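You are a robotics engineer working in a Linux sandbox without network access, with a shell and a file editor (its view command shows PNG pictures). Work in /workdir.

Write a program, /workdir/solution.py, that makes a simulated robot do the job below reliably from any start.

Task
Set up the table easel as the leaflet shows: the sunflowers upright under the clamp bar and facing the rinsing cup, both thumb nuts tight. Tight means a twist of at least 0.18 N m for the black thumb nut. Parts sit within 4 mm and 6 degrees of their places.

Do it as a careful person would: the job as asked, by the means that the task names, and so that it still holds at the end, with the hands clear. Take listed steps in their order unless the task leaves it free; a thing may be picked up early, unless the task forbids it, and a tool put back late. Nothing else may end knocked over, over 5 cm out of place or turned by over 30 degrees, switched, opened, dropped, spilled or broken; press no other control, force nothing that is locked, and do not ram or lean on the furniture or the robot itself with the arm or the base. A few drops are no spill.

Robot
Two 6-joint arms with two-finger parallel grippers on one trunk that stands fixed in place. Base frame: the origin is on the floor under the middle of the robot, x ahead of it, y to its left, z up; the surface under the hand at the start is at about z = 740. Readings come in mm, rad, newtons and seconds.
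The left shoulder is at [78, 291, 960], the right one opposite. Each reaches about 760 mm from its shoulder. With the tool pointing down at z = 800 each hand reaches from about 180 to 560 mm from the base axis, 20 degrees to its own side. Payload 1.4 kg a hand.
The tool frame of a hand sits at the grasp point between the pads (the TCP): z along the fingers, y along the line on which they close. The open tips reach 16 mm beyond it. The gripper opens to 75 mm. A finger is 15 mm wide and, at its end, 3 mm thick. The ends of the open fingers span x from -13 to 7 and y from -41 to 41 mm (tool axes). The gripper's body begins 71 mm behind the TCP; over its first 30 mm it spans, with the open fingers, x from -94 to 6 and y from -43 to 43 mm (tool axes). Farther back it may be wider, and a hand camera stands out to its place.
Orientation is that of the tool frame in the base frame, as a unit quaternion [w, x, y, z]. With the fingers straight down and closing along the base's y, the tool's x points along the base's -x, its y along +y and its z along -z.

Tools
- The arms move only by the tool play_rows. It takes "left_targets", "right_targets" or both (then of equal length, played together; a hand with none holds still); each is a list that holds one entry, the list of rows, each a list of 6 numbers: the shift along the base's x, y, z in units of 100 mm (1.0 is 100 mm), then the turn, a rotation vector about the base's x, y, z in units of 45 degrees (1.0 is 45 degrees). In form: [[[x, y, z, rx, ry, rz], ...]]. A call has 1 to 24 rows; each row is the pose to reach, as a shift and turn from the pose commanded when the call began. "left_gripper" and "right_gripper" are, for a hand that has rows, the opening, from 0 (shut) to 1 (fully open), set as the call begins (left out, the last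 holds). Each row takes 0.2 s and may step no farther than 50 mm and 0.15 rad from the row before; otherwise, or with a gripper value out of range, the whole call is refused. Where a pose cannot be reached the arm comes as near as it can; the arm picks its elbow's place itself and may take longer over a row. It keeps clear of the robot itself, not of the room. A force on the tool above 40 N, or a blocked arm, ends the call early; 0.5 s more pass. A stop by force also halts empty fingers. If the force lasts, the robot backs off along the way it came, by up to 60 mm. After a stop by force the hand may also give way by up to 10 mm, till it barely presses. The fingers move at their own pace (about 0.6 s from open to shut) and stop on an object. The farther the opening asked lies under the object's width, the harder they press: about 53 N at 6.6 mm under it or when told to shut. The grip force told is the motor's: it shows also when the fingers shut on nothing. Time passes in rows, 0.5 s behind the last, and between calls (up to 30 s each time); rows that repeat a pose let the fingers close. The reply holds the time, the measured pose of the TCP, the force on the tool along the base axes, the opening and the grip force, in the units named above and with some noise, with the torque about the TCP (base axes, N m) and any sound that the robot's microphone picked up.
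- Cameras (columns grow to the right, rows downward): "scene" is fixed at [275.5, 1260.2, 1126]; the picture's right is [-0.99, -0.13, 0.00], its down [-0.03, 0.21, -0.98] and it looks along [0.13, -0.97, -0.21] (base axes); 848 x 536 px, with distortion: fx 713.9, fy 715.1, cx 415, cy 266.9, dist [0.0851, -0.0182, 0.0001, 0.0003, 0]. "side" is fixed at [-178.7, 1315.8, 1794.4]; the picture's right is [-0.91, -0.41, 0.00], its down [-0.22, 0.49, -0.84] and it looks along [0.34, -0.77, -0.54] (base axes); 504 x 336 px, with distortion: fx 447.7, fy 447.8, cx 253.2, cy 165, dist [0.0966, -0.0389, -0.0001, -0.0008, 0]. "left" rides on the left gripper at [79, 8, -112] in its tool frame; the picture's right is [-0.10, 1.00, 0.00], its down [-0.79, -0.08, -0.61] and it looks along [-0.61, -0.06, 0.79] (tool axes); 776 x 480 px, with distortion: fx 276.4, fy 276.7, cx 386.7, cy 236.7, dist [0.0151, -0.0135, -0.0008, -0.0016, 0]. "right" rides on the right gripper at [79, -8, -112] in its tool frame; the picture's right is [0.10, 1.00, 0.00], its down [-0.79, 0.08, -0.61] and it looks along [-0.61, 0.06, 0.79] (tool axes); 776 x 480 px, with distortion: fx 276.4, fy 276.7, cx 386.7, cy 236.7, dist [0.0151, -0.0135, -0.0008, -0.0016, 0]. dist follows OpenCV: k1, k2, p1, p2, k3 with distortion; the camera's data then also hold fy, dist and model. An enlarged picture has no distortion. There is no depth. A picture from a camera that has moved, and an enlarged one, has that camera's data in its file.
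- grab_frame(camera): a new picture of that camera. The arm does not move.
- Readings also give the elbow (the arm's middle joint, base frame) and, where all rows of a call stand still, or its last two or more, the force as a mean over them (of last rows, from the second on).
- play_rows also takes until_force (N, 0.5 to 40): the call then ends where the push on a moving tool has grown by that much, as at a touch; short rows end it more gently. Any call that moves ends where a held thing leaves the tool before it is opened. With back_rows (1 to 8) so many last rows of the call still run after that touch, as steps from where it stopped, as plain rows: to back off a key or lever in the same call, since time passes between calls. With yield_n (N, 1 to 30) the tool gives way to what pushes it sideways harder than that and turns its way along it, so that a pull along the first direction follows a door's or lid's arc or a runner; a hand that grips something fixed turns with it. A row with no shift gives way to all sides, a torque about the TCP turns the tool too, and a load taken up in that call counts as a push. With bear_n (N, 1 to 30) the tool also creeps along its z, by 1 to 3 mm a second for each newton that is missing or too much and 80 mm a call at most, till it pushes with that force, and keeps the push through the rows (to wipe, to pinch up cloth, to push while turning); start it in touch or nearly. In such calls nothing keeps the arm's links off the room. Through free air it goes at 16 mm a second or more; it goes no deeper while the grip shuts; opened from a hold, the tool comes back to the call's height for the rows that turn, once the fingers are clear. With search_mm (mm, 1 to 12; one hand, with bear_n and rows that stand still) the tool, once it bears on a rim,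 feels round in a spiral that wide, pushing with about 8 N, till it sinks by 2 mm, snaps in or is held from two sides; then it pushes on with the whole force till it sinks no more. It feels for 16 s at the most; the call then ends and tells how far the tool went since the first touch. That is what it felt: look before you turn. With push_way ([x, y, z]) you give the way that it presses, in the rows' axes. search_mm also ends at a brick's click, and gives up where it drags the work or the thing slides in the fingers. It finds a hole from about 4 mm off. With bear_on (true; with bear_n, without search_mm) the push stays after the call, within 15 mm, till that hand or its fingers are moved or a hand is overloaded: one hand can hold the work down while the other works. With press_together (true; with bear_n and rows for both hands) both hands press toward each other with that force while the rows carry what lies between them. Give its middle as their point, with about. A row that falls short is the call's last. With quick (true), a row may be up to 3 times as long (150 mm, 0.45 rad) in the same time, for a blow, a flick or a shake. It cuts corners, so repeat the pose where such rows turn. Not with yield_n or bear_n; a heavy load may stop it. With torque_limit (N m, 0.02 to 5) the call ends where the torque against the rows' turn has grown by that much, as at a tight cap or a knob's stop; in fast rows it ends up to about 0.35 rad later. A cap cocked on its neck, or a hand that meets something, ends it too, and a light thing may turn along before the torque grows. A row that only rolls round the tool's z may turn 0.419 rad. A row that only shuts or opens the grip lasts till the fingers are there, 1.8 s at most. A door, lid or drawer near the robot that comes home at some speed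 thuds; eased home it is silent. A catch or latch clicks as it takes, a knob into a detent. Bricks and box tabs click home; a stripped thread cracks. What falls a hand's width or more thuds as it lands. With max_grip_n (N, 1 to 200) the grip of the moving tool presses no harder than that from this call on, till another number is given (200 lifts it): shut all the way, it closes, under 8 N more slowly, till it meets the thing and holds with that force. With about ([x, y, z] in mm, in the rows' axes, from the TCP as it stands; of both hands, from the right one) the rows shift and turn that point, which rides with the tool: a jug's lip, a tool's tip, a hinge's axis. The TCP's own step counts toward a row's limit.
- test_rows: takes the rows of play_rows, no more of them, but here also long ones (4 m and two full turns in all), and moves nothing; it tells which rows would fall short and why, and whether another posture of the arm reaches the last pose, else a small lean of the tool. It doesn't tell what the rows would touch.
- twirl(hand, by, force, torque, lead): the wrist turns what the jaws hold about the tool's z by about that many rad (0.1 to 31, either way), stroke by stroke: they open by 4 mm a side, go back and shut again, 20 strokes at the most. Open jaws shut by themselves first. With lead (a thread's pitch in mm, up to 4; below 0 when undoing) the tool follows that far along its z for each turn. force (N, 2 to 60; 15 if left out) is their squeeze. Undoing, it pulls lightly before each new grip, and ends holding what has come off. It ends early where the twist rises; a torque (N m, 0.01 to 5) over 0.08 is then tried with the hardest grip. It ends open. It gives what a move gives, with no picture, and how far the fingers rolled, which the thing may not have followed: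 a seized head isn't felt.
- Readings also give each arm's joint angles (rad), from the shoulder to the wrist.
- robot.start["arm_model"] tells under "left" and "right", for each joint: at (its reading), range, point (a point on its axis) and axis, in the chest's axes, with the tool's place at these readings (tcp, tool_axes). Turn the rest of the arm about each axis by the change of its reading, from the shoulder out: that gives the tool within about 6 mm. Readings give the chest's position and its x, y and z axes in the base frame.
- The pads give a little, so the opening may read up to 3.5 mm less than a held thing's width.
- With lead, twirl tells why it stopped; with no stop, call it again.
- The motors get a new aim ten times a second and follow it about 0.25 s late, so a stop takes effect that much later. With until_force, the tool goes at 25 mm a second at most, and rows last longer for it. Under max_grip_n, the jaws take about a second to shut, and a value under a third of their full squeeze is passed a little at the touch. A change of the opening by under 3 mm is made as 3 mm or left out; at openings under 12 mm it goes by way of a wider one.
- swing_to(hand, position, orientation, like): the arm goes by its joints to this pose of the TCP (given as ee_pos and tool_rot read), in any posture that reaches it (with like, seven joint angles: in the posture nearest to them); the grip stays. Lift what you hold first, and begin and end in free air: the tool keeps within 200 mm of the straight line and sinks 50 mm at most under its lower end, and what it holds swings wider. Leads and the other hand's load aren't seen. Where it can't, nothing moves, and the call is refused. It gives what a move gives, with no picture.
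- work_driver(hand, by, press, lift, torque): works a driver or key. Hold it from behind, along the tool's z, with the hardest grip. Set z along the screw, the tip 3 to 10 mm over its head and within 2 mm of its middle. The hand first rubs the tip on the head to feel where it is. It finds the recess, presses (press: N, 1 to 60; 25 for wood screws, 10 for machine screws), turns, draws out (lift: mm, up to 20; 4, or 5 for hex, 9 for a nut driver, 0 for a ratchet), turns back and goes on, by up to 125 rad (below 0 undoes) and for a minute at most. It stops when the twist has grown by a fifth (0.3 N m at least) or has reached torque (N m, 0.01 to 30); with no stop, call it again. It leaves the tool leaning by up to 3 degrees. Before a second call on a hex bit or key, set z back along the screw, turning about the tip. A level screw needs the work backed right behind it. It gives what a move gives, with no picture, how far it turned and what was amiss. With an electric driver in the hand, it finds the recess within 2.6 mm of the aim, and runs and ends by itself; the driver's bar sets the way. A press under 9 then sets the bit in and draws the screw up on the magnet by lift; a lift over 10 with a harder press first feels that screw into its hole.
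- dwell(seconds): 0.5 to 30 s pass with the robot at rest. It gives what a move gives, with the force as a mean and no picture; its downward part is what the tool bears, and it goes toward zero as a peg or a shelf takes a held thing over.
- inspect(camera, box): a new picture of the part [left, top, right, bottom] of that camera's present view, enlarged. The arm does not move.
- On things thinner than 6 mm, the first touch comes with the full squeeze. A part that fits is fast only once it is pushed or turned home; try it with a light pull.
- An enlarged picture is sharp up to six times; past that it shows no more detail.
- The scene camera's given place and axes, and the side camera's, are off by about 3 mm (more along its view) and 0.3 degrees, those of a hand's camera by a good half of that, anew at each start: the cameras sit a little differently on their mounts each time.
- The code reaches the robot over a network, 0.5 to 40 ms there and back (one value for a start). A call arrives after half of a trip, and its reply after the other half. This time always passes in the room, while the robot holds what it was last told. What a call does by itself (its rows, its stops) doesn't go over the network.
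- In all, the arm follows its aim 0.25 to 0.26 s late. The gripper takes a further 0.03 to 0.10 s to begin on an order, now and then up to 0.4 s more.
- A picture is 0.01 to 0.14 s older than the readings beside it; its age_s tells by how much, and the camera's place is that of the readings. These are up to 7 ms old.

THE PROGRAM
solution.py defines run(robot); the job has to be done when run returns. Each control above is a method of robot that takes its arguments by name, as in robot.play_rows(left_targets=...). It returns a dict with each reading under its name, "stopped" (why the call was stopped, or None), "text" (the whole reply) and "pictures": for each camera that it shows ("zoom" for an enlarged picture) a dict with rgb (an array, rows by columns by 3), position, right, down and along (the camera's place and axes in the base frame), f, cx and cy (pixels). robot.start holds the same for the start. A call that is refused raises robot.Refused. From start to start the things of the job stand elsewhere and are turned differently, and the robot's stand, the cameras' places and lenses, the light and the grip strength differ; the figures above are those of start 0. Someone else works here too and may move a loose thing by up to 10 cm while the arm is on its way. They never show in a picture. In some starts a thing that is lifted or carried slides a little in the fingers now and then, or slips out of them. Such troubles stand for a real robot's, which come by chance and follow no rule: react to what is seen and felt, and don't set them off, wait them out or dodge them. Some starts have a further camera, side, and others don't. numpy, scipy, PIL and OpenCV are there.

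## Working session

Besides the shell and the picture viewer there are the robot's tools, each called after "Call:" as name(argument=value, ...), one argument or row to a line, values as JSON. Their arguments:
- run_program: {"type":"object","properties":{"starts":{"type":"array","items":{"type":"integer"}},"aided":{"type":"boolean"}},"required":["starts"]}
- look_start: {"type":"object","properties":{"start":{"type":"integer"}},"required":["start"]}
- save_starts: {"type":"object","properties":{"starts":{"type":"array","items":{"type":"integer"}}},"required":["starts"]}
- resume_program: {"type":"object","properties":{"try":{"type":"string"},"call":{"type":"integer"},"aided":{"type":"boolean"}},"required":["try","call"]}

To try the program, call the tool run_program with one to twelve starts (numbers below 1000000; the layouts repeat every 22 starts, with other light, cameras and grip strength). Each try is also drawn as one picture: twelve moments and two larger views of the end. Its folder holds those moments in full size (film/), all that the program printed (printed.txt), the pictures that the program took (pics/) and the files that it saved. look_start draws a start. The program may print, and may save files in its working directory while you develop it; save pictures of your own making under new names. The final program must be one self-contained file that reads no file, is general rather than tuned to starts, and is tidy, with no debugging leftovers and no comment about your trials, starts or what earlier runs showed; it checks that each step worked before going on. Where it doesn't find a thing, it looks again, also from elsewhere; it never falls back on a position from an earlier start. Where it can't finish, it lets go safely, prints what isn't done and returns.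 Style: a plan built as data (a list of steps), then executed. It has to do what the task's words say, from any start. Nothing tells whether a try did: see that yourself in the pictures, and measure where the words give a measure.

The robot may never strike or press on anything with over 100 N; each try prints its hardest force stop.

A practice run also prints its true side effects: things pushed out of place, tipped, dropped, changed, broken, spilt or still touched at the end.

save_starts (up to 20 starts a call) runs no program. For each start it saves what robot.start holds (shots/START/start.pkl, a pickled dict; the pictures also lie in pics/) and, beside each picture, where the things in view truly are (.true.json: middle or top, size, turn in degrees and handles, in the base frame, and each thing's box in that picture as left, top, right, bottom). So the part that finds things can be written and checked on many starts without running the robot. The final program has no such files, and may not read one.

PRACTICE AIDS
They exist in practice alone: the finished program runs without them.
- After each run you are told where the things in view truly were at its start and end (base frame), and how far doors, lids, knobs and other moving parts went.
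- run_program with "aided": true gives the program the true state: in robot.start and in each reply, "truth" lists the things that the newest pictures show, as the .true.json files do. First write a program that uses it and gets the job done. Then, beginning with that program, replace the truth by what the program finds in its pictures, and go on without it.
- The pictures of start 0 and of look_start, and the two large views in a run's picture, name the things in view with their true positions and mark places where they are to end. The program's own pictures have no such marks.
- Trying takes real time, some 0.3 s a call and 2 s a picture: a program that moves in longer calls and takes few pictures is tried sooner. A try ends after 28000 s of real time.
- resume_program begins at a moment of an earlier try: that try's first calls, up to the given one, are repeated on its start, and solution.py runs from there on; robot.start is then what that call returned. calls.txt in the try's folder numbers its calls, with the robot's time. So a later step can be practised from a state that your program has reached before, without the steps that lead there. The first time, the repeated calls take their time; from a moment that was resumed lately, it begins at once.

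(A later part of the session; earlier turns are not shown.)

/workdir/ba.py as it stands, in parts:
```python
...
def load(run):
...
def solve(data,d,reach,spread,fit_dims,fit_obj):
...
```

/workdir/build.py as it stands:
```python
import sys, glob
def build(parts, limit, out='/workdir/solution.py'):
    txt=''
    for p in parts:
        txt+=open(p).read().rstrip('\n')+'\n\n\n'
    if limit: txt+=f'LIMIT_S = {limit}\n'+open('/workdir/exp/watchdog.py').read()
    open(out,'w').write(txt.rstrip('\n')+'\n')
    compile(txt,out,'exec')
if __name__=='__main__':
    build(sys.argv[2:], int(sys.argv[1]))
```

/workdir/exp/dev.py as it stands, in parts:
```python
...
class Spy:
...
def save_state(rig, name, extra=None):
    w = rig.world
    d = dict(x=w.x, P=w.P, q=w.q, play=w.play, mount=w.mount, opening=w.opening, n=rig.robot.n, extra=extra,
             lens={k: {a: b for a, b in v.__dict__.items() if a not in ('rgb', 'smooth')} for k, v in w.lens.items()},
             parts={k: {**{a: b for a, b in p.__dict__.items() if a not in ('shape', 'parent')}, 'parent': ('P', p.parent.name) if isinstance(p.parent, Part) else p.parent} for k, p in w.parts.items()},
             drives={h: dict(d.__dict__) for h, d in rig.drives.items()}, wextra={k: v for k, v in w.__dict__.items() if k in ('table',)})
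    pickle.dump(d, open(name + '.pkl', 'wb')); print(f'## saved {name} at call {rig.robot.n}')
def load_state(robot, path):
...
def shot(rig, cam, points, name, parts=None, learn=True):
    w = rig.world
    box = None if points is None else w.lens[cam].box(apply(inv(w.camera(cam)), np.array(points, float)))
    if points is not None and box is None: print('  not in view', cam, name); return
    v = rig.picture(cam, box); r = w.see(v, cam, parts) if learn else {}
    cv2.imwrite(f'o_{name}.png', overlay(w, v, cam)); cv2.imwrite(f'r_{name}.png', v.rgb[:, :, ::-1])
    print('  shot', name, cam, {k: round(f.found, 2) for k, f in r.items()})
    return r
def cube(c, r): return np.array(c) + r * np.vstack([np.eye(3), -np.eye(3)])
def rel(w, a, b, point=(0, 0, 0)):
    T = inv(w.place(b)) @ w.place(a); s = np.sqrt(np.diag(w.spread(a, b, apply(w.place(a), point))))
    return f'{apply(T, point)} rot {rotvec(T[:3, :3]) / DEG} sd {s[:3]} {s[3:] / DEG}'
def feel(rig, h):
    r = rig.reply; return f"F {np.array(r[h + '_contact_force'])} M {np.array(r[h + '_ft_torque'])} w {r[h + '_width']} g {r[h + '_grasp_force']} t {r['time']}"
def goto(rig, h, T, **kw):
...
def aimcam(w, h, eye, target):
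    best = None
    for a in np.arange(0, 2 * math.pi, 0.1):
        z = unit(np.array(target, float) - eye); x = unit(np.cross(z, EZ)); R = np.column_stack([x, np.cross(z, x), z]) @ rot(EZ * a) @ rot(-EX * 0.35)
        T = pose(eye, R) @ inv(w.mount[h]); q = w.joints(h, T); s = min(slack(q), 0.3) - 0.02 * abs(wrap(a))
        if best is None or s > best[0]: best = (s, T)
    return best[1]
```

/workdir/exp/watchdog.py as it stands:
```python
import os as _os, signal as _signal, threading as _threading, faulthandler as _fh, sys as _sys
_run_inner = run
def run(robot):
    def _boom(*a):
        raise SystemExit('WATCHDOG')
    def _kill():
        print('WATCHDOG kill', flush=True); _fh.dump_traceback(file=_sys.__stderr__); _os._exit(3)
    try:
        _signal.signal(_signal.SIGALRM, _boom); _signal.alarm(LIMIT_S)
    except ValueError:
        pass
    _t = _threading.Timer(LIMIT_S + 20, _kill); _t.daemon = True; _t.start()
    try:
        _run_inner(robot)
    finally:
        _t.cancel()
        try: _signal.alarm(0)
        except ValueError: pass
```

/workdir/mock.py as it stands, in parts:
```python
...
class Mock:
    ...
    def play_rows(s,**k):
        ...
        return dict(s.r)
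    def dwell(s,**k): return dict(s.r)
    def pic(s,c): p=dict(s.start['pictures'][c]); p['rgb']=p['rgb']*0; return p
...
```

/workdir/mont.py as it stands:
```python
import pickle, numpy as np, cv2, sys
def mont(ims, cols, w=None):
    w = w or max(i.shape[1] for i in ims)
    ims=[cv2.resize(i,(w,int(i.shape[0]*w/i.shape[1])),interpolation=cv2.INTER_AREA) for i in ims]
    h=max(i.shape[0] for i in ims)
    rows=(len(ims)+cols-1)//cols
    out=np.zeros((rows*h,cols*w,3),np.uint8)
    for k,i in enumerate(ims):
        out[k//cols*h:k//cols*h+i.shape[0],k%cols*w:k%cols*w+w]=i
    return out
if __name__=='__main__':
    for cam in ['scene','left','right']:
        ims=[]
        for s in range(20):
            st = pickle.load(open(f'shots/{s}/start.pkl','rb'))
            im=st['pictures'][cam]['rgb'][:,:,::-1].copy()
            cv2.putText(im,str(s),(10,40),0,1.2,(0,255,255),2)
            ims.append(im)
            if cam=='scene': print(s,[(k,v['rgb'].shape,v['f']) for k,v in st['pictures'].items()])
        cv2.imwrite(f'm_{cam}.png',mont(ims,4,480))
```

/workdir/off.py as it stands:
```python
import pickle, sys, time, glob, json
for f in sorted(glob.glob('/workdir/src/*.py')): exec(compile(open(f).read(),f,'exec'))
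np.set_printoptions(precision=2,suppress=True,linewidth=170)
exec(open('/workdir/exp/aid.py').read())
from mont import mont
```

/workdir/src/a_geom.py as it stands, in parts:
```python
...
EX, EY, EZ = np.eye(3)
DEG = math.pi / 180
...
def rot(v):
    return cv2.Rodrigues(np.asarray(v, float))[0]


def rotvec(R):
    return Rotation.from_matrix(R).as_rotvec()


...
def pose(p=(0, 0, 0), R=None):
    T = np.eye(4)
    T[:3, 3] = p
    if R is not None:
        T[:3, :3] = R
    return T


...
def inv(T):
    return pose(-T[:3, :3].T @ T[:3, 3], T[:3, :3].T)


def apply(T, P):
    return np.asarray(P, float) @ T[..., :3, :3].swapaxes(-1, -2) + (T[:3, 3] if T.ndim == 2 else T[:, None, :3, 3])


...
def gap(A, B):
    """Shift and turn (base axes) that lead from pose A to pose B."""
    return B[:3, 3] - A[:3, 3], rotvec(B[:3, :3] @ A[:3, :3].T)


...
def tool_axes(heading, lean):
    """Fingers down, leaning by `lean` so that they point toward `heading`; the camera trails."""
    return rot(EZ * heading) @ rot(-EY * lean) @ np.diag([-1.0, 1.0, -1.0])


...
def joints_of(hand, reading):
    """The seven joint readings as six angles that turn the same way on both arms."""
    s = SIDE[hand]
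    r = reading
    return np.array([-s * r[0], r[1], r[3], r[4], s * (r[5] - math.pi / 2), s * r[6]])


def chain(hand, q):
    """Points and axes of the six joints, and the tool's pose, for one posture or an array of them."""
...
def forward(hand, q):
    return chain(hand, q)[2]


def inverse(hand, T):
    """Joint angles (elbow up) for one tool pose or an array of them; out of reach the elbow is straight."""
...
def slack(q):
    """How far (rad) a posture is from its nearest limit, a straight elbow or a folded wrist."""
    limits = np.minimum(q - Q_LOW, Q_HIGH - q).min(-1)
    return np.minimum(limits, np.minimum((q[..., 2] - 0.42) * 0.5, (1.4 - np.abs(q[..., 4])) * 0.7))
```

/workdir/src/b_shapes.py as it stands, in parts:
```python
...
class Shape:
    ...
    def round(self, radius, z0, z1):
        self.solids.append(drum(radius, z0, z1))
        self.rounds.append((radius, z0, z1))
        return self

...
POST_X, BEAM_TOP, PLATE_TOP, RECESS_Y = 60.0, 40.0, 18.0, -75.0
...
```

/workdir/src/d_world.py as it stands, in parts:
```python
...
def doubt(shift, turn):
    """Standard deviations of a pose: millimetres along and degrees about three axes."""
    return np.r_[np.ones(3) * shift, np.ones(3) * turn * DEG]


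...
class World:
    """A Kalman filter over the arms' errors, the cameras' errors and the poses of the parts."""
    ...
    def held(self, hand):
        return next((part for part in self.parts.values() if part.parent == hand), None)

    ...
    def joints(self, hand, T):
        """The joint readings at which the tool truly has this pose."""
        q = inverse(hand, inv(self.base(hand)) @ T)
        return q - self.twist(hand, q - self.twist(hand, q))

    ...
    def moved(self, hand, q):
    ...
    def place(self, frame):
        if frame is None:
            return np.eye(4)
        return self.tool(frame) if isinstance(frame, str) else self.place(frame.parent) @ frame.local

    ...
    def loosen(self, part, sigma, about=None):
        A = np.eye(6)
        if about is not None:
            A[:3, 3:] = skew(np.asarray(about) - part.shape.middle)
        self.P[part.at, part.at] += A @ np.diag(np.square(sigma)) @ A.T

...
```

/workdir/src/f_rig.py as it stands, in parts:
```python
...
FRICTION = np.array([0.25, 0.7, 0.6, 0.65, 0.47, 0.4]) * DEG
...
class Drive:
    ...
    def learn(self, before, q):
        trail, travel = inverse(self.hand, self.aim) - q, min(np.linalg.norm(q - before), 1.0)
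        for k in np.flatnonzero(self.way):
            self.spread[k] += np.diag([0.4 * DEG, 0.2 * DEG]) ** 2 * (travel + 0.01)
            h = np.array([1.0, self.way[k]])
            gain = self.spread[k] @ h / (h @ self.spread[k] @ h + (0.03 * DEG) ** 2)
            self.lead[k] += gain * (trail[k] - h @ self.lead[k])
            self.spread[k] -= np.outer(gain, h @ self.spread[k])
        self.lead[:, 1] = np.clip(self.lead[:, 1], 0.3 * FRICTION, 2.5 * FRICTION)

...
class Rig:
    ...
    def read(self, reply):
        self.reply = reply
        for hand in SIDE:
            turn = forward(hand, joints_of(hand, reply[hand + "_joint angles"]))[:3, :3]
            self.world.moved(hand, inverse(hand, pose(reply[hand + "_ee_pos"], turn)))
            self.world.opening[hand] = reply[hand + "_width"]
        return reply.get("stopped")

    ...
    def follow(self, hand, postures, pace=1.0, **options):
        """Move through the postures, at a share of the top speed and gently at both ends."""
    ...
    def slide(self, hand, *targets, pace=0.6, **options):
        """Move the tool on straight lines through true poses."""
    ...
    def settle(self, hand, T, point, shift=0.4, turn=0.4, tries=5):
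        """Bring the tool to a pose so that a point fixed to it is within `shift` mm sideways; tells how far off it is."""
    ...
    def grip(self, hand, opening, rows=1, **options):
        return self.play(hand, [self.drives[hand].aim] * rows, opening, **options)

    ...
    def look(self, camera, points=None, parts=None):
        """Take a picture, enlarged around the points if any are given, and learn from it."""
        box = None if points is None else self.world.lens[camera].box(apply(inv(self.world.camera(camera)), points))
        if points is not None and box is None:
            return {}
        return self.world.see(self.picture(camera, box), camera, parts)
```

View /workdir/v.png

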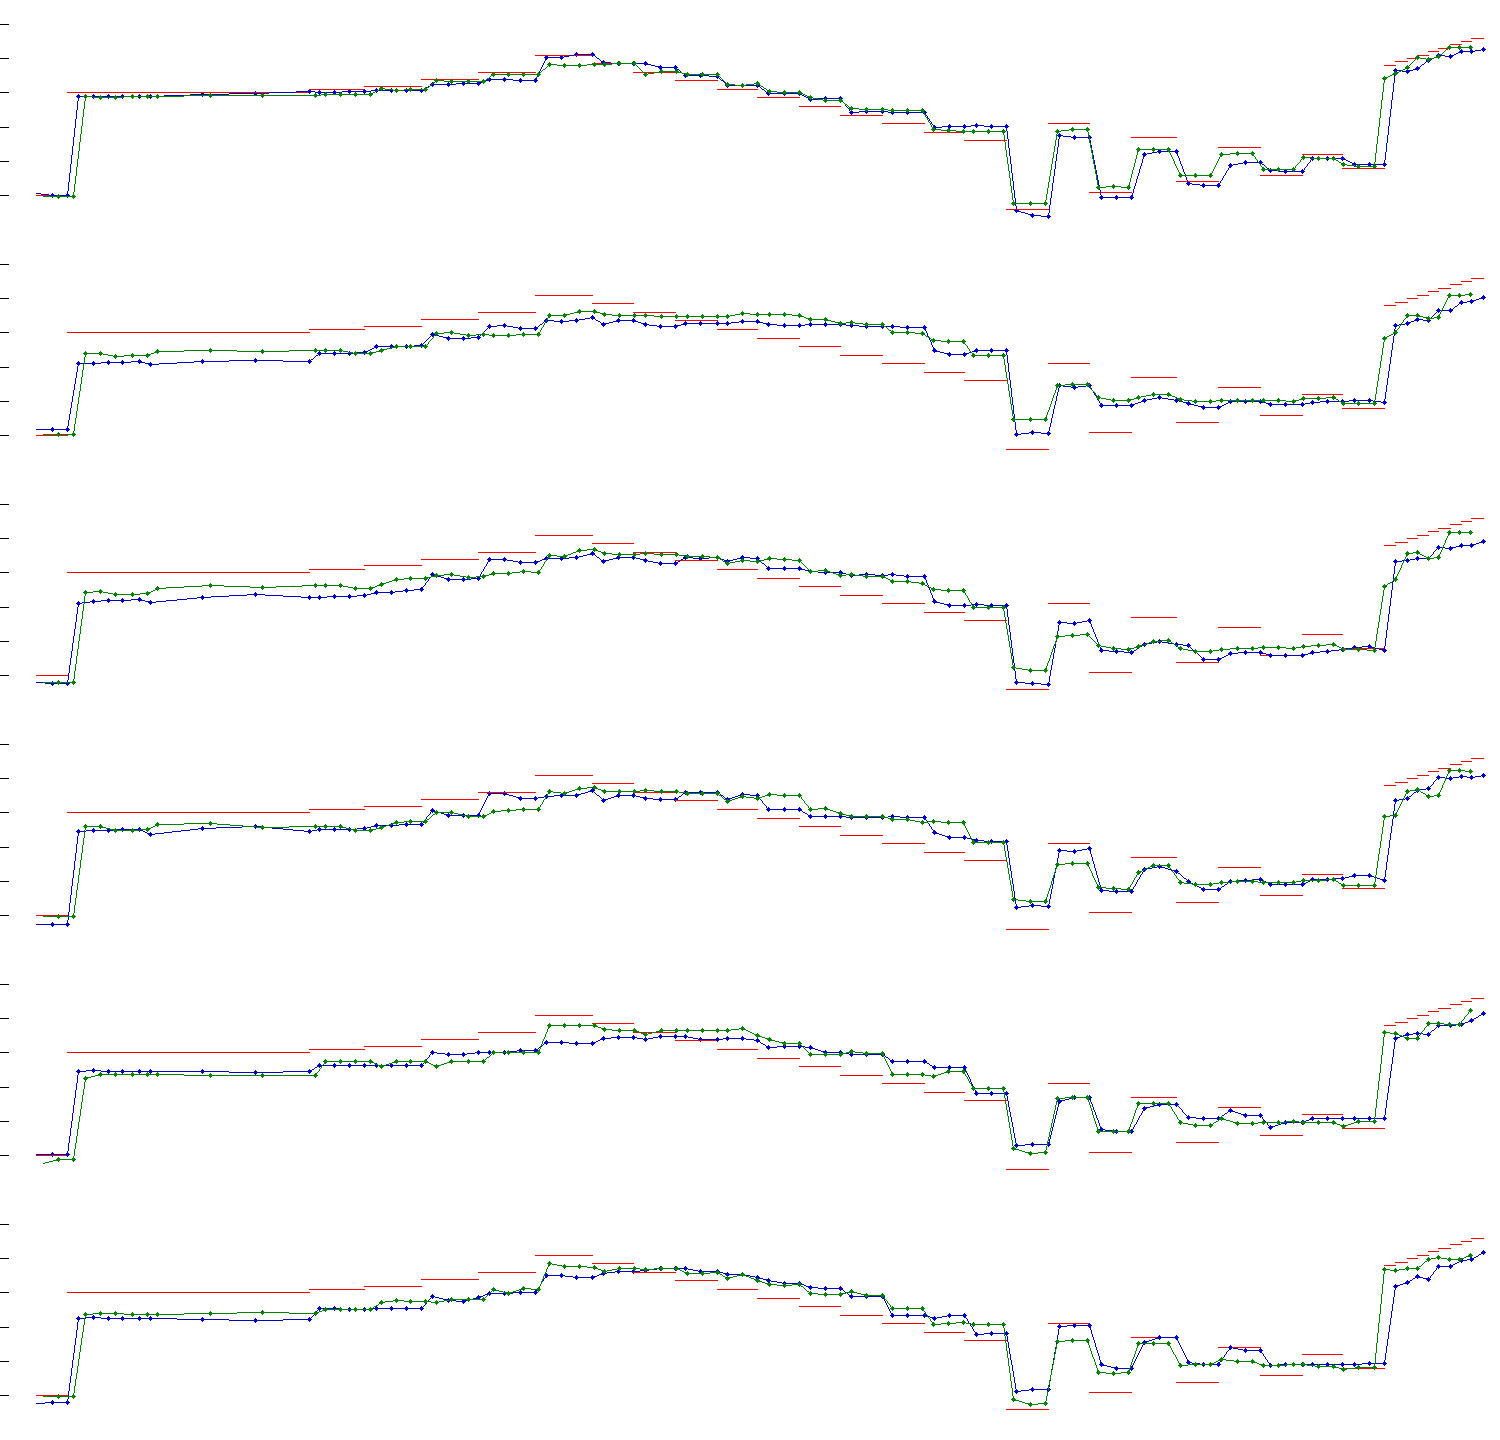

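```bash
cd /workdir; head -c 600 runs/009_start5/calls.txt; ls runs/009_start5; cat > t2.py <<'EOF'
exec(open('/workdir/off.py').read())
for s in (5,):
    L=np.load(f'runs/009_start{s}/log.npy')
    T=forward('left',L[:,7:13]); C=forward('left',L[:,1:7])
    for i in list(range(0,32))+list(range(56,70)):
        d,r=gap(C[i],T[i]); print(f'{L[i,0]:5.1f}',(L[i,1]-L[0,1]).round(4),d,r/DEG,(L[i,7:13]-L[i,1:7])/DEG,L[i,13:16])
EOF
python3 t2.py
```

```text
1 1.7 s play_rows
2 2.4 s play_rows
3 3.5 s dwell
4 4.5 s dwell
5 5.2 s play_rows
6 6.2 s dwell
7 7.2 s dwell
8 8.2 s dwell
9 9.3 s dwell
10 10.0 s play_rows
11 13.5 s dwell
12 17.0 s dwell
13 20.6 s dwell
14 21.3 s play_rows
15 22.3 s dwell
16 23.3 s dwell
17 24.3 s dwell
18 25.1 s play_rows
19 26.1 s dwell
20 27.1 s dwell
21 28.1 s dwell
22 28.8 s play_rows
23 29.9 s dwell
24 30.9 s dwell
25 31.9 s dwell
26 32.6 s play_rows
27 33.6 s dwell
28 34.7 s dwell
29 35.7 s dwell
30 36.4 s play_rows
31 37.4 s dwell
32 38.4 s dwell
33 39.5 s dwell
34 40.2 s play_rows
35 41.2 s dwell
36 42.2 s dwell
37calls.txt
film
film.png
log.npy
pics
printed.txt
solution.py
  2.4 0.0 [-0.1  0.6 -1.9] [ 0.15  0.14 -0.13] [ 0.06  0.19  0.21 -0.25  0.03 -0.22] [ 2.1 -0.1  0.2]
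  3.5 0.0 [-0.2  0.4 -1.9] [ 0.15  0.14 -0.13] [ 0.02  0.17  0.22 -0.25  0.04 -0.18] [ 1.4 -0.3  1.3]
  4.5 0.0 [-0.2  0.4 -1.9] [ 0.15  0.14 -0.13] [ 0.02  0.17  0.22 -0.25  0.04 -0.18] [1.8 0.1 1. ]
  5.2 0.0524 [-2.06 -1.36  0.85] [-0.21 -0.44 -1.  ] [-0.1  -0.9   0.88 -0.54 -0.53 -0.74] [-4.1  0.2 -2. ]
  6.2 0.0524 [-1.96 -1.46  0.95] [-0.21 -0.44 -1.  ] [-0.12 -0.88  0.84 -0.51 -0.52 -0.73] [-3.1  0.5 -1. ]
  7.2 0.0524 [-1.86 -1.36  0.95] [-0.21 -0.44 -1.  ] [-0.1  -0.86  0.82 -0.51 -0.53 -0.75] [-3.3 -0.4 -1.2]
  8.2 0.0524 [-1.86 -1.36  1.05] [-0.21 -0.44 -1.  ] [-0.1  -0.87  0.8  -0.49 -0.53 -0.75] [-3.1  0.3 -0.6]
  9.3 0.0524 [-1.76 -1.36  1.05] [-0.21 -0.44 -1.  ] [-0.09 -0.85  0.78 -0.49 -0.53 -0.75] [-2.8  0.  -1.3]
 10.0 0.0524 [-1.66 -1.36  1.15] [-0.22 -0.56 -1.  ] [-0.09 -0.92  0.87 -0.62 -0.54 -0.75] [-2.2  1.3 -0.8]
 13.5 0.0524 [-1.56 -1.16  1.25] [-0.21 -0.44 -1.  ] [-0.05 -0.82  0.71 -0.45 -0.55 -0.79] [-2.3  0.6 -0.9]
 17.0 0.0524 [-1.36 -1.06  1.45] [-0.21 -0.44 -1.  ] [-0.03 -0.79  0.63 -0.4  -0.56 -0.81] [-2.8  0.1 -0.7]
 20.6 0.0524 [-1.16 -0.66  1.45] [-0.22 -0.56 -0.88] [ 0.03 -0.85  0.72 -0.54 -0.54 -0.76] [-2.  -0.1 -0.2]
 21.3 0.0541 [-1.58 -1.27  0.28] [-0.22 -0.39 -0.78] [-0.09 -0.72  0.81 -0.58 -0.46 -0.56] [-2.8 -0.4 -1.3]
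 22.3 0.0541 [-1.48 -1.27  0.28] [-0.22 -0.39 -0.78] [-0.09 -0.69  0.78 -0.57 -0.46 -0.56] [-3.1  0.3 -0.8]
 23.3 0.0541 [-1.48 -1.17  0.28] [-0.22 -0.39 -0.78] [-0.07 -0.7   0.79 -0.58 -0.47 -0.58] [-2.4  0.2 -1.8]
 24.3 0.0541 [-1.38 -1.17  0.38] [-0.22 -0.39 -0.78] [-0.07 -0.68  0.75 -0.55 -0.47 -0.58] [-2.3  0.3 -0.4]
 25.1 0.0559 [-1.51 -1.78 -0.1 ] [-0.26 -0.3  -0.96] [-0.13 -0.61  0.76 -0.56 -0.56 -0.65] [-2.7  0.7 -0.3]
 26.1 0.0559 [-1.51 -1.78 -0.1 ] [-0.26 -0.3  -0.96] [-0.13 -0.61  0.76 -0.56 -0.56 -0.65] [-3.6 -0.7 -1.1]
 27.1 0.0559 [-1.41 -1.78 -0.  ] [-0.26 -0.3  -0.96] [-0.13 -0.59  0.72 -0.54 -0.56 -0.65] [-2.6  0.  -1.6]
 28.1 0.0559 [-1.31 -1.78 -0.  ] [-0.26 -0.3  -0.96] [-0.13 -0.57  0.7  -0.54 -0.56 -0.66] [-2.7  0.2 -0.8]
 28.8 0.0593 [-0.95 -1.6   0.44] [-0.16 -0.25 -0.78] [-0.16 -0.46  0.46 -0.33 -0.38 -0.51] [-0.5  0.3  0.3]
 29.9 0.0593 [-0.95 -1.6   0.44] [-0.17 -0.35 -0.9 ] [-0.15 -0.55  0.59 -0.48 -0.45 -0.63] [-2.6  0.1 -1. ]
 30.9 0.0593 [-0.95 -1.5   0.44] [-0.17 -0.35 -0.9 ] [-0.13 -0.56  0.59 -0.49 -0.45 -0.65] [-1.6 -0.2 -1.1]
 31.9 0.0593 [-0.85 -1.5   0.44] [-0.17 -0.35 -0.79] [-0.14 -0.53  0.56 -0.47 -0.4  -0.54] [-1.5 -0.3 -0.3]
 32.6 0.0628 [-0.98 -2.52  1.09] [-0.3  -0.12 -1.03] [-0.22 -0.41  0.22 -0.05 -0.6  -0.62] [-3.8  0.9 -0.9]
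 33.6 0.0628 [-0.88 -2.52  1.09] [-0.3  -0.12 -1.03] [-0.22 -0.39  0.2  -0.04 -0.6  -0.63] [-3.2 -0.1 -1.3]
 34.7 0.0628 [-0.78 -2.52  1.19] [-0.26 -0.24 -1.01] [-0.25 -0.46  0.29 -0.17 -0.53 -0.6 ] [-2.2  0.  -1.1]
 35.7 0.0628 [-0.78 -2.52  1.19] [-0.26 -0.24 -1.01] [-0.25 -0.46  0.29 -0.17 -0.53 -0.6 ] [-3.4  0.  -0.6]
 36.4 0.0716 [-0.83 -2.18  1.09] [-0.54 -0.54 -0.92] [-0.06 -0.75  0.69 -0.61 -0.8  -0.58] [-2.6 -1.5 -1. ]
 37.4 0.0716 [-0.83 -2.18  1.19] [-0.54 -0.54 -0.92] [-0.06 -0.76  0.67 -0.59 -0.8  -0.58] [-2.7 -0.4 -0.8]
 38.4 0.0716 [-0.73 -1.78  1.19] [-0.54 -0.54 -0.92] [ 0.01 -0.75  0.66 -0.6  -0.83 -0.65] [-1.3 -0.6 -1.1]
 39.5 0.0716 [-0.73 -1.78  1.19] [-0.53 -0.43 -0.92] [ 0.01 -0.65  0.53 -0.45 -0.83 -0.65] [-2.6 -1.5 -0.9]
 62.3 0.0323 [-0.68  2.81 -2.37] [0.59 0.76 0.82] [ 0.15  0.64 -0.32  0.57  0.73  0.39] [-0.4  0.2  0.4]
 63.3 0.0323 [-0.68  2.91 -2.27] [0.52 0.64 0.92] [ 0.18  0.53 -0.2   0.44  0.71  0.48] [ 2.9  0.8 -0.3]
 64.3 0.0323 [-0.68  2.91 -2.27] [0.52 0.64 0.92] [ 0.18  0.53 -0.2   0.44  0.71  0.48] [ 2.5 -0.3 -0.7]
 65.1 0.0279 [-0.1   3.22 -3.18] [0.23 0.96 0.71] [ 0.45  0.9  -0.47  0.58  0.21  0.19] [ 2.8  0.4 -0.5]
 66.1 0.0279 [-0.2   3.02 -3.28] [0.23 0.96 0.71] [ 0.41  0.89 -0.44  0.56  0.22  0.23] [ 2.4 -0.6  1.2]
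 67.1 0.0279 [-0.2   3.02 -3.28] [0.23 0.96 0.71] [ 0.41  0.89 -0.44  0.56  0.22  0.23] [3.3 0.4 0.3]
 67.8 -0.007 [-1.55  1.77 -2.21] [0.5  0.78 0.77] [-0.02  0.44 -0.19  0.64  0.69  0.53] [ 6.6 -2.   1.3]
 68.8 -0.007 [-2.05  0.87 -2.61] [0.52 0.89 0.66] [-0.19  0.48 -0.17  0.7   0.72  0.58] [ 3.1 -1.4  0.3]
 69.9 -0.007 [-2.15  0.87 -2.71] [0.52 0.89 0.66] [-0.19  0.47 -0.13  0.68  0.72  0.58] [ 3.5 -1.3  1.1]
 70.6 0.0367 [-2.04 -3.3   0.74] [-0.47 -0.21 -0.65] [-0.35 -0.64  0.55 -0.2  -0.52 -0.08] [-4.8  0.5 -1.9]
 71.6 0.0367 [-2.04 -3.2   0.94] [-0.37 -0.28 -0.6 ] [-0.39 -0.69  0.58 -0.22 -0.39 -0.04] [-4.   0.5 -0.6]
 72.6 0.0367 [-1.94 -3.2   0.94] [-0.36 -0.23 -0.6 ] [-0.39 -0.63  0.5  -0.15 -0.39 -0.04] [-2.8  0.   0.2]
 73.4 0.0017 [ 0.32  0.41 -1.67] [0.33 0.68 0.87] [-0.14  0.77 -0.62  0.65  0.66  0.8 ] [ 6.1 -0.6  0.8]
 74.4 0.0017 [ 0.32  0.31 -1.87] [0.33 0.69 0.74] [-0.15  0.79 -0.59  0.6   0.6   0.69] [ 4.1 -0.9  1.5]
```

```bash
cd /workdir; python3 - <<'EOF'
p='src/f_rig.py'; s=open(p).read()
s=s.replace('''            turn = forward(hand, joints_of(hand, reply[hand + "_joint angles"]))[:3, :3]
            self.world.moved(hand, inverse(hand, pose(reply[hand + "_ee_pos"], turn)))
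''','''            q = joints_of(hand, reply[hand + "_joint angles"])
            points, axes, T = chain(hand, q)
            J = np.cross(axes, T[:3, 3] - points).T
            self.world.moved(hand, q + J.T @ np.linalg.solve(J @ J.T + 4000 * np.eye(3), reply[hand + "_ee_pos"] - T[:3, 3]))
''')
s=s.replace("(0.03 * DEG) ** 2","(0.18 * DEG) ** 2")
s=s.replace("np.clip(self.lead[:, 1], 0.3 * FRICTION, 2.5 * FRICTION)","np.clip(self.lead[:, 1], 0.5 * FRICTION, 2.0 * FRICTION)")
s=s.replace("np.diag([0.4 * DEG, 0.2 * DEG]) ** 2 * (travel + 0.01)","np.diag([0.3 * DEG, 0.1 * DEG]) ** 2 * (travel + 0.03)")
open(p,'w').write(s)
EOF
cat > exp/x3.py <<'EOF'
def run(robot):
    rig, name = load_state(robot, '/workdir/runs/008_start5/held.pkl'); w = rig.world; robot = rig.robot
    P = w.parts; post, foot = P[name], P['foot']; h = 'left'
    def goal(z, d=(0, 0), s=1, flip=None):
        best = None
        for f in (0, math.pi):
            T = w.place(foot) @ pose((s * POST_X + d[0], d[1], BEAM_TOP + z), rot(EZ * f)) @ inv(post.local)
            if best is None or slack(w.joints(h, T)) > best[0]: best = (slack(w.joints(h, T)), T)
        return best[1]
    for s in (1, -1): print(s, w.joints(h, goal(20, s=s)) / DEG, w.joints(h, goal(-25, s=s)) / DEG)
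    S = -1
    hole = apply(w.place(foot), (S * POST_X, 0, BEAM_TOP))
    goto(rig, 'right', aimcam(w, 'right', hole + (-200, -110, 130), hole))
    goto(rig, h, goal(40, s=S))
    rig.slide(h, goal(10, s=S))
    def looks(tag, cams=('right', 'scene', 'side', 'left')):
        for cam in cams:
            shot(rig, cam, cube(hole + (0, 0, 25), 60), tag + cam, [foot, post])
        print(tag, rel(w, post, foot), feel(rig, h))
    shot(rig, 'right', cube(hole + (0, 0, 90), 170), 'wide', [foot, post])
    looks('a')
    for z in (6, 3, 3, 3):
        rig.slide(h, goal(z, s=S), pace=0.3); print(z, rel(w, post, foot))
    print(rig.settle(h, goal(2.5, s=S), hole, 0.6, 0.8, 8), rel(w, post, foot))
    looks('b', ('right', 'scene'))
    print(rig.settle(h, goal(2.5, s=S), hole, 0.6, 0.8, 8), rel(w, post, foot))
    save_state(rig, 'over', name)
    r = robot.play_rows(left_targets=[[[0] * 6] * 10], bear_n=6, push_way=[0, 0, -1], search_mm=4); rig.read(r); print(r['text'][:400] if 'text' in r else '')
    print(rel(w, post, foot)); looks('c', ('right', 'scene'))
    print([t for t in robot.truth if t['name'] in ('easel upright', 'easel foot')][:3])
EOF
python3 build.py 600 src/*.py exp/aid.py exp/dev.py exp/x3.py; timeout 100 python3 mock.py 5 2>&1 | tail -32 | cut -c1-200
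```

```text
1 [-35.62  34.63 114.84 -40.91 -59.94 -15.79] [-35.67  42.24 115.37 -49.11 -59.9  -15.75]
-1 [-29.09  53.24  77.67 -17.35 -65.99 -21.4 ] [-29.13  58.72  78.51 -23.71 -65.96 -21.37]
  route right 2 0.02s clear [40.    1.51]
  route left 3 0.10s clear [40.  34.4]
  not in view right wide
  not in view right aright
  shot ascene scene {'foot': 0.0}
  shot aside side {'foot': 0.0, 'post1': 0.0}
  shot aleft left {'post1': 0.0}
a [ 25.52 -32.68  67.15] rot [ 1.59 -1.71 -2.66] sd [3.62 2.8  3.14] [0.41 0.63 0.8 ] F [ 0.8 -0.2 -0.2] M [-0.01  0.01  0.  ] w 74.9 g 0.1 t 0
6 [  2.23 -25.38  42.06] rot [-0.28 -0.27 -1.02] sd [3.59 2.8  3.15] [0.42 0.63 0.78]
3 [ -5.41 -23.87  39.24] rot [ 0.01 -1.09  0.16] sd [3.56 2.77 3.16] [0.41 0.63 0.78]
3 [-11.22 -21.83  41.37] rot [ 0.14  0.6  -0.19] sd [3.58 2.77 3.19] [0.41 0.63 0.78]
3 [ -7.55 -20.54  41.01] rot [ 0.12 -0.01 -0.21] sd [3.57 2.78 3.18] [0.41 0.63 0.78]
57.84880433852844 [ -6.15 -21.1   40.44] rot [ 0.02 -0.08 -0.16] sd [3.57 2.78 3.18] [0.41 0.63 0.78]
  not in view right bright
  shot bscene scene {'foot': 0.0, 'post1': 0.0}
b [ -6.15 -21.1   40.44] rot [ 0.02 -0.08 -0.16] sd [3.57 2.78 3.18] [0.41 0.63 0.78] F [ 0.8 -0.2 -0.2] M [-0.01  0.01  0.  ] w 74.9 g 0.1 t 0
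57.8353791061253 [ -6.12 -20.99  40.55] rot [ 0.05 -0.09 -0.15] sd [3.57 2.78 3.18] [0.41 0.63 0.78]
## saved over at call 67

[ -6.12 -20.99  40.55] rot [ 0.05 -0.09 -0.15] sd [3.57 2.78 3.18] [0.41 0.63 0.78]
  not in view right cright
  shot cscene scene {'foot': 0.0, 'post1': 0.0}
c [ -6.12 -20.99  40.55] rot [ 0.05 -0.09 -0.15] sd [3.57 2.78 3.18] [0.41 0.63 0.78] F [ 0.8 -0.2 -0.2] M [-0.01  0.01  0.  ] w 74.9 g 0.1 t 0
[{'name': 'easel foot', 'centre': [441.0, -90.0, 760.0], 'size': [220.0, 170.0, 40.0], 'yaw': 174.0, 'tilt': 0, 'foot_top_z': [740.0, 780.0], 'box': [139, 157, 295, 297]}, {'name': 'easel upright', 'c
5 29 182 0.44823646545410156
```

```bash
cd /workdir; cat >> exp/dev.py <<'EOF'
_load_state = load_state
def load_state(robot, path):
    rig, extra = _load_state(robot, path)
    if type(robot).__name__ == 'Mock': robot.adopt(rig)
    return rig, extra
EOF
python3 - <<'EOF'
p='/workdir/mock.py'; s=open(p).read()
s=s.replace("    def dwell(","""    def adopt(s,rig):
        for h in S.SIDE:
            s.T[h]=rig.drives[h].aim; s.play_rows(**{h+'_targets':[[[0]*6]],h+'_gripper':rig.world.opening[h]/75})
    def dwell(""")
open(p,'w').write(s)
EOF
sed -i 's/hole + (-200, -110, 130)/hole + (-150, -170, 160)/' exp/x3.py; python3 build.py 600 src/*.py exp/aid.py exp/dev.py exp/x3.py; timeout 100 python3 mock.py 5 2>&1 | head -12 | cut -c1-200
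```

```text
1 [-35.62  34.63 114.84 -40.91 -59.94 -15.79] [-35.67  42.24 115.37 -49.11 -59.9  -15.75]
-1 [-29.09  53.24  77.67 -17.35 -65.99 -21.4 ] [-29.13  58.72  78.51 -23.71 -65.96 -21.37]
  route right 2 0.01s clear [40. 40.]
  route left 3 0.12s clear [40.  34.4]
  shot wide right {'foot': 0.0, 'post1': 0.0}
  shot aright right {'foot': 0.0, 'post1': 0.0}
  shot ascene scene {'foot': 0.0, 'post1': 0.0}
  shot aside side {'foot': 0.0, 'post1': 0.0}
  shot aleft left {'foot': 0.0, 'post1': 0.0}
a [-59.94  -0.01  49.27] rot [-0.02 -0.08 -0.02] sd [3.58 2.74 3.21] [0.41 0.62 0.78] F [ 0.8 -0.2 -0.2] M [-0.01  0.01  0.  ] w 17.2 g 0.1 t 0
6 [-61.44  -0.63  44.68] rot [-0.21  0.    0.45] sd [3.57 2.74 3.21] [0.41 0.62 0.78]
3 [-60.03  -0.14  42.52] rot [-0.02 -0.04  0.02] sd [3.57 2.74 3.21] [0.41 0.62 0.78]
```

Call:
resume_program(
  try="008_start5",
  call=40,
  aided=true,
)

```text
start 5: the program ran to its end; ended at 71 s after 22 calls; force stops 0; side effects: te upright1 is still touched; picture: runs/010_start5/film.png
truly, at the start (base frame, mm): easel foot middle [441.0, -90.0, 760.0], turned 174.0 degrees; easel upright middle [433.0, 66.0, 747.0], turned -102.0 degrees; easel upright middle [511.0, 156.0, 747.0], turned -83.0 degrees; easel ledge middle [312.0, -341.0, 753.0], turned 86.0 degrees; sunflower canvas middle [583.0, -333.0, 811.0], turned -113.0 degrees; dark clamp bar middle [433.0, -291.0, 749.0], turned 118.0 degrees; easel head bar middle [416.0, 250.0, 747.0], turned 19.0 degrees; rinsing cup middle [566.0, 329.0, 765.0], turned 174.0 degrees; black thumb nut middle [317.0, 393.0, 747.0], turned 122.0 degrees; black thumb nut middle [283.0, 308.0, 747.0], turned 92.0 degrees
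truly, at the end (base frame, mm): easel foot middle [448.0, -94.0, 760.0], turned 171.0 degrees; easel upright middle [498.0, -120.0, 907.0], turned 166.0 degrees; easel upright middle [511.0, 156.0, 747.0], turned -83.0 degrees; easel ledge middle [312.0, -341.0, 753.0], turned 86.0 degrees; sunflower canvas middle [583.0, -333.0, 811.0], turned -113.0 degrees; dark clamp bar middle [433.0, -291.0, 749.0], turned 118.0 degrees; easel head bar middle [416.0, 250.0, 747.0], turned 19.0 degrees; rinsing cup middle [566.0, 329.0, 765.0], turned 174.0 degrees; black thumb nut middle [317.0, 393.0, 747.0], turned 122.0 degrees; black thumb nut middle [283.0, 308.0, 747.0], turned 92.0 degrees; canvas block middle [583.0, -333.0, 749.0], turned -113.0 degrees; leaflet middle [807.0, -168.0, 873.0], turned -89.0 degrees
77.67 -17.35 -65.99 -21.4 ] [-29.13  58.72  78.51 -23.71 -65.96 -21.37]
  route right 2 0.01s clear [40. 40.]
  route left 3 0.11s clear [40.  34.4]
  shot wide right {'foot': 0.94, 'post1': 0.97}
  shot aright right {'foot': 0.98, 'post1': 0.95}
  shot ascene scene {'foot': 0.99, 'post1': 0.97}
  shot aside side {'foot': 0.96, 'post1': 0.94}
  shot aleft left {'post1': 1.0}
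a [-58.2    0.26  49.13] rot [-0.38 -0.83  0.32] sd [0.1  0.14 0.11] [0.09 0.08 0.28] F [ 0.  -0.5  2.6] M [0.05 0.06 0.08] w 17.2 g 52.0 t 44.0
6 [-60.74   1.15  45.23] rot [ 0.04  0.45 -0.12] sd [0.63 0.39 0.63] [0.12 0.17 0.29]
3 [-58.39  -0.41  39.57] rot [-0.2  -0.31 -0.21] sd [0.69 0.43 0.72] [0.12 0.18 0.29]
3 [-58.69  -0.44  40.1 ] rot [ 0.02 -0.17 -0.07] sd [0.8  0.5  0.83] [0.13 0.2  0.3 ]
3 [-57.51  -1.5   41.09] rot [-0.41 -0.78 -0.04] sd [0.92 0.59 0.91] [0.14 0.23 0.3 ]
0.23430054227866282 [-59.79   0.03  42.77] rot [0.18 0.07 0.03] sd [1.07 0.71 1.07] [0.15 0.25 0.32]
  shot bright right {'foot': 0.98, 'post1': 0.98}
  shot bscene scene {'foot': 0.97, 'post1': 0.91}
b [-59.92  -0.08  42.35] rot [0.17 0.03 0.  ] sd [0.14 0.19 0.17] [0.1  0.1  0.27] F [-6.5  3.4  0.8] M [0.01 0.04 0.01] w 17.2 g 51.7 t 51.8
0.13225421312621533 [-59.92  -0.08  42.35] rot [0.17 0.03 0.  ] sd [0.14 0.19 0.17] [0.1  0.1  0.27]
## saved over at call 59
time: 70.9
left_ee_pos: [502.4, -111.6, 876.9]
left_tool_rot: [0.438, 0.593, 0.439, -0.514]
left_contact_force: [-5.2, 4.0, 10.1]
left_mean force: [-4.01, 3.94, 7.93]
left_ft_torque: [0.14, 0.23, 0.01]
left_width: 17.2
left_grasp_force: 52.0
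left_joint angles: [0.489, 1.07, 0.0, 1.272, -0.443, 0.276, -0.386]
left_elbow: [282.0, 181.9, 1087.1]
right_ee_pos: [453.8, -237.6, 862.0]
right_tool_rot: [0
[-68.29   9.08  35.03] rot [ 4.69  3.26 -6.56] sd [1.1  0.71 1.12] [0.15 0.24 0.33]
  shot cright right {'foot': 0.07, 'post1': 0.79}
  shot cscene scene {'foot': 0.29, 'post1': 0.83}
c [-67.25   9.25  34.49] rot [ 4.64  3.12 -6.63] sd [0.15 0.24 0.75] [0.11 0.11 0.25] F [-5.2  4.  10.1] M [0.14 0.23 0.01] w 17.2 g 52.0 t 70.9
[{'name': 'easel foot', 'centre': [448.0, -94.0, 760.0], 'size': [220.0, 170.0, 40.0], 'yaw': 171.0, 'tilt': 0, 'foot_top_z': [740.0, 780.0]}, {'name': 'easel upright', 'centre': [498.0, -120.0, 907.0], 'size': [26.0, 14.0, 259.0], 'yaw': 166.0, 'tilt': 5, 'foot_top_z': [777.0, 1037.0]}, {'name': 'easel upright', 'centre': [511.0, 156.0, 747.0], 'size': [26.0, 14.0, 259.0], 'yaw': -83.0, 'tilt': 90, 'foot_top_z': [740.0, 754.0]}]
```

```bash
cd /workdir; python3 - <<'EOF'
import cv2
from mont import mont
d='runs/010_start5/'
ims=[cv2.imread(d+f) for f in ('o_bright.png','o_bscene.png','r_cright.png','r_cscene.png')]
cv2.imwrite('v.png',mont(ims,2,700))
EOF
cat runs/010_start5/calls.txt | tail -8
```

```text
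55 50.2 s play_rows
56 51.0 s play_rows
57 51.8 s play_rows
58 51.8 s inspect
59 51.9 s inspect
60 70.9 s play_rows
61 70.9 s inspect
62 71.0 s inspect
```

View /workdir/v.png

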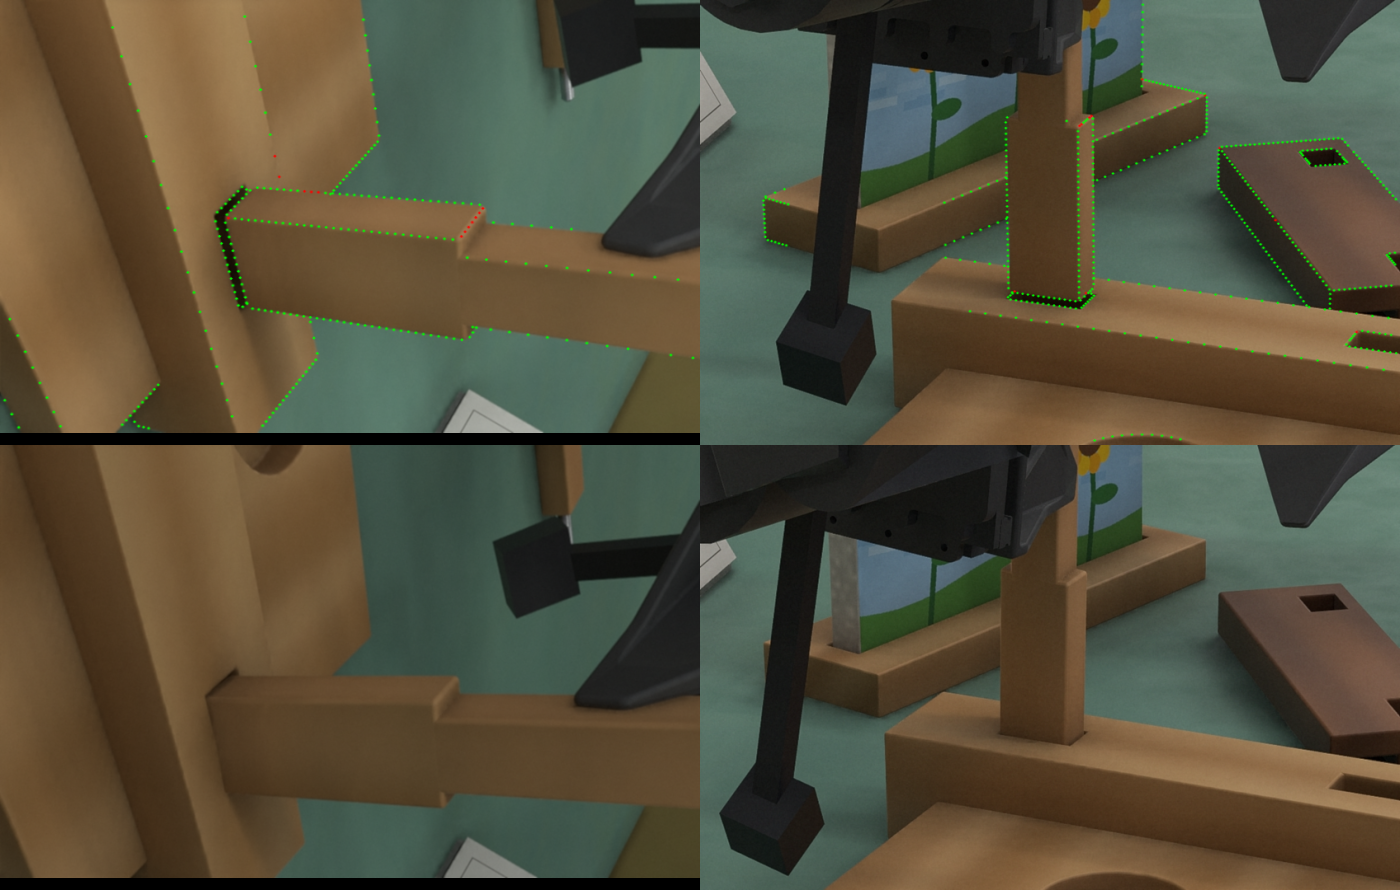

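```bash
cd /workdir; cat > exp/x4.py <<'EOF'
def run(robot):
    robot = Spy(robot); w = World(robot.start); rig = Rig(robot, w); h = 'left'
    q0 = inverse(h, pose((450, 150, 930), tool_axes(0, 0.8)))
    rig.follow(h, [q0]); T0 = rig.drives[h].aim
    one = np.array([1, 1, -1, 1, 1, 1]) * DEG
    def stat(tag, L):
        L = np.array(L); print(tag, 'mean', L.mean(0)[:6], 'sd', L.std(0)[:6], 'xyz sd', L.std(0)[6:])
    def err(qc): return np.r_[(w.q[h] - qc) / DEG, np.array(rig.reply[h + '_ee_pos']) - forward(h, qc)[:3, 3]]
    def play(qs, **k): rig.play(h, [forward(h, q) for q in qs], **k); return err(qs[-1])
    play([q0 - 3 * one]); print(play([q0]))
    for k in range(6): print('tiny', play([q0 + 0.001 * (k + 1) * one]))
    for k in range(3): print('tiny10', play([q0 + 0.001 * (k * 10 + i + 7) * one for i in range(10)]))
    for tag, qs, kw in (('one', [q0], {}), ('slow', [q0 - s * one for s in np.linspace(3, 0, 9)[1:]], {}),
                        ('ease', [q0 - s * one for s in (1, .4, .15, .05, 0)], {}), ('until', [q0], dict(until_force=30))):
        L = []
        for k in range(8):
            play([q0 - 3 * one]); L.append(play(qs, **kw))
        stat(tag, L)
EOF
python3 build.py 600 src/*.py exp/aid.py exp/dev.py exp/x4.py; timeout 100 python3 mock.py 5 | tail -1
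```

```text
5 76 198 0.10895490646362305
```

Call:
run_program(
  starts=[5],
  aided=true,
)

```text
start 5: the program ran to its end; ended at 88 s after 76 calls; force stops 0; side effects: none; picture: runs/011_start5/film.png
truly, at the start (base frame, mm): easel foot middle [441.0, -90.0, 760.0], turned 174.0 degrees; easel upright middle [433.0, 66.0, 747.0], turned -102.0 degrees; easel upright middle [511.0, 156.0, 747.0], turned -83.0 degrees; easel ledge middle [312.0, -341.0, 753.0], turned 86.0 degrees; sunflower canvas middle [583.0, -333.0, 811.0], turned -113.0 degrees; dark clamp bar middle [433.0, -291.0, 749.0], turned 118.0 degrees; easel head bar middle [416.0, 250.0, 747.0], turned 19.0 degrees; rinsing cup middle [566.0, 329.0, 765.0], turned 174.0 degrees; black thumb nut middle [317.0, 393.0, 747.0], turned 122.0 degrees; black thumb nut middle [283.0, 308.0, 747.0], turned 92.0 degrees
truly, at the end (base frame, mm): easel foot middle [441.0, -90.0, 760.0], turned 174.0 degrees; easel upright middle [433.0, 66.0, 747.0], turned -102.0 degrees; easel upright middle [511.0, 156.0, 747.0], turned -83.0 degrees; easel ledge middle [312.0, -341.0, 753.0], turned 86.0 degrees; sunflower canvas middle [583.0, -333.0, 811.0], turned -113.0 degrees; dark clamp bar middle [433.0, -291.0, 749.0], turned 118.0 degrees; easel head bar middle [416.0, 250.0, 747.0], turned 19.0 degrees; rinsing cup middle [566.0, 329.0, 765.0], turned 174.0 degrees; black thumb nut middle [317.0, 393.0, 747.0], turned 122.0 degrees; black thumb nut middle [283.0, 308.0, 747.0], turned 92.0 degrees
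[-0.26 -1.05  1.   -0.6  -0.25 -0.5  -3.1  -1.    2.1 ]
tiny [-0.26 -1.06  0.99 -0.61 -0.25 -0.5  -3.   -1.01  2.2 ]
tiny [-0.26 -1.06  0.99 -0.61 -0.25 -0.5  -3.01 -1.02  2.2 ]
tiny [-0.26 -1.04  0.94 -0.57 -0.25 -0.51 -2.91 -1.02  2.31]
tiny [-0.26 -1.04  0.94 -0.58 -0.25 -0.51 -2.92 -1.03  2.31]
tiny [-0.25 -1.03  0.94 -0.59 -0.25 -0.51 -2.82 -1.04  2.31]
tiny [-0.26 -1.04  0.93 -0.59 -0.25 -0.51 -2.83 -1.05  2.41]
tiny10 [-0.22 -0.75  0.8  -0.61 -0.24 -0.53 -2.17 -1.03  1.34]
tiny10 [-0.23 -0.61  0.56 -0.43 -0.25 -0.48 -1.71 -1.42  1.46]
tiny10 [-0.2  -0.44  0.52 -0.42 -0.29 -0.48 -1.66 -1.4   0.48]
one mean [-0.34 -0.7   0.62 -0.49 -0.37 -0.26] sd [0.31 0.31 0.26 0.18 0.24 0.32] xyz sd [1.48 1.66 0.89]
slow mean [-0.21 -0.66  0.7  -0.5  -0.52 -0.38] sd [0.13 0.11 0.28 0.37 0.15 0.16] xyz sd [0.7  0.54 0.73]
ease mean [-0.15 -0.71  0.68 -0.47 -0.57 -0.46] sd [0.09 0.23 0.33 0.17 0.16 0.13] xyz sd [1.05 0.85 0.45]
until mean [-0.09 -0.94  0.94 -0.65 -0.65 -0.48] sd [0.1  0.3  0.26 0.23 0.11 0.09] xyz sd [1.01 0.87 1.19]
```

```bash
cd /workdir; cat > exp/x5.py <<'EOF'
def run(robot):
    rig, name = load_state(robot, '/workdir/runs/010_start5/over.pkl'); w = rig.world; robot = rig.robot
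    P = w.parts; post, foot = P[name], P['foot']; h = 'left'; S = -1
    def goal(z, d=(0, 0)):
        return w.place(foot) @ pose((S * POST_X + d[0], d[1], BEAM_TOP + z)) @ inv(post.local)
    def brief():
        T = inv(w.place(foot)) @ w.place(post); r = rig.reply
        return f"{T[:3, 3] - (S * POST_X, 0, BEAM_TOP)} {rotvec(T[:3, :3]) / DEG} F {np.array(r[h + '_contact_force'])}"
    def looks():
        hole = apply(w.place(foot), (S * POST_X, 0, BEAM_TOP)); A = w.place(foot); B = post.local
        w.loosen(foot, doubt([1, 1, .05], [.05, .05, .5])); w.loosen(post, doubt(.5, 1), (0, 0, 95))
        f = [rig.look(cam, cube(hole + (0, 0, 25), 65), [foot, post]) for cam in ('right', 'scene')]
        d, r = gap(A, w.place(foot)); e, s = gap(B, post.local)
        return f'{brief()} foot {np.linalg.norm(d):.1f}/{np.linalg.norm(r) / DEG:.1f} slip {np.linalg.norm(s) / DEG:.1f} {min(x.found for g in f for x in g.values()):.2f}'
    for trial, d in enumerate([(0, 0), (0, 0), (0, 0), (0, 0), (1.5, 0), (0, 1.5), (0, -2.5)]):
        hole = apply(w.place(foot), (S * POST_X, 0, BEAM_TOP))
        if trial:
            rig.slide(h, goal(12, d), pace=0.4); looks(); rig.slide(h, goal(4, d), pace=0.05)
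            rig.settle(h, goal(2, d), hole, 0.7, 0.8, 4)
        print(trial, d, 'start', brief())
        rig.slide(h, goal(-7, d), pace=0.03)
        print('   read', brief()); print('   seen', looks())
    rig.slide(h, goal(12), pace=0.4); looks(); rig.slide(h, goal(4), pace=0.05); rig.settle(h, goal(2), hole, 0.7, 0.8, 4)
    for z in (-7, -15, -22, -30, -38):
        rig.slide(h, goal(z), pace=0.04, until_force=25); print(z, looks())
    save_state(rig, 'in', name)
    rig.grip(h, 40); print(looks())
    print([t for t in robot.truth if t['name'] in ('easel upright', 'easel foot')][:2])
EOF
python3 build.py 900 src/*.py exp/aid.py exp/dev.py exp/x5.py; timeout 100 python3 mock.py 5 | tail -1
```

```text
5 97 193 0.8059046268463135
```

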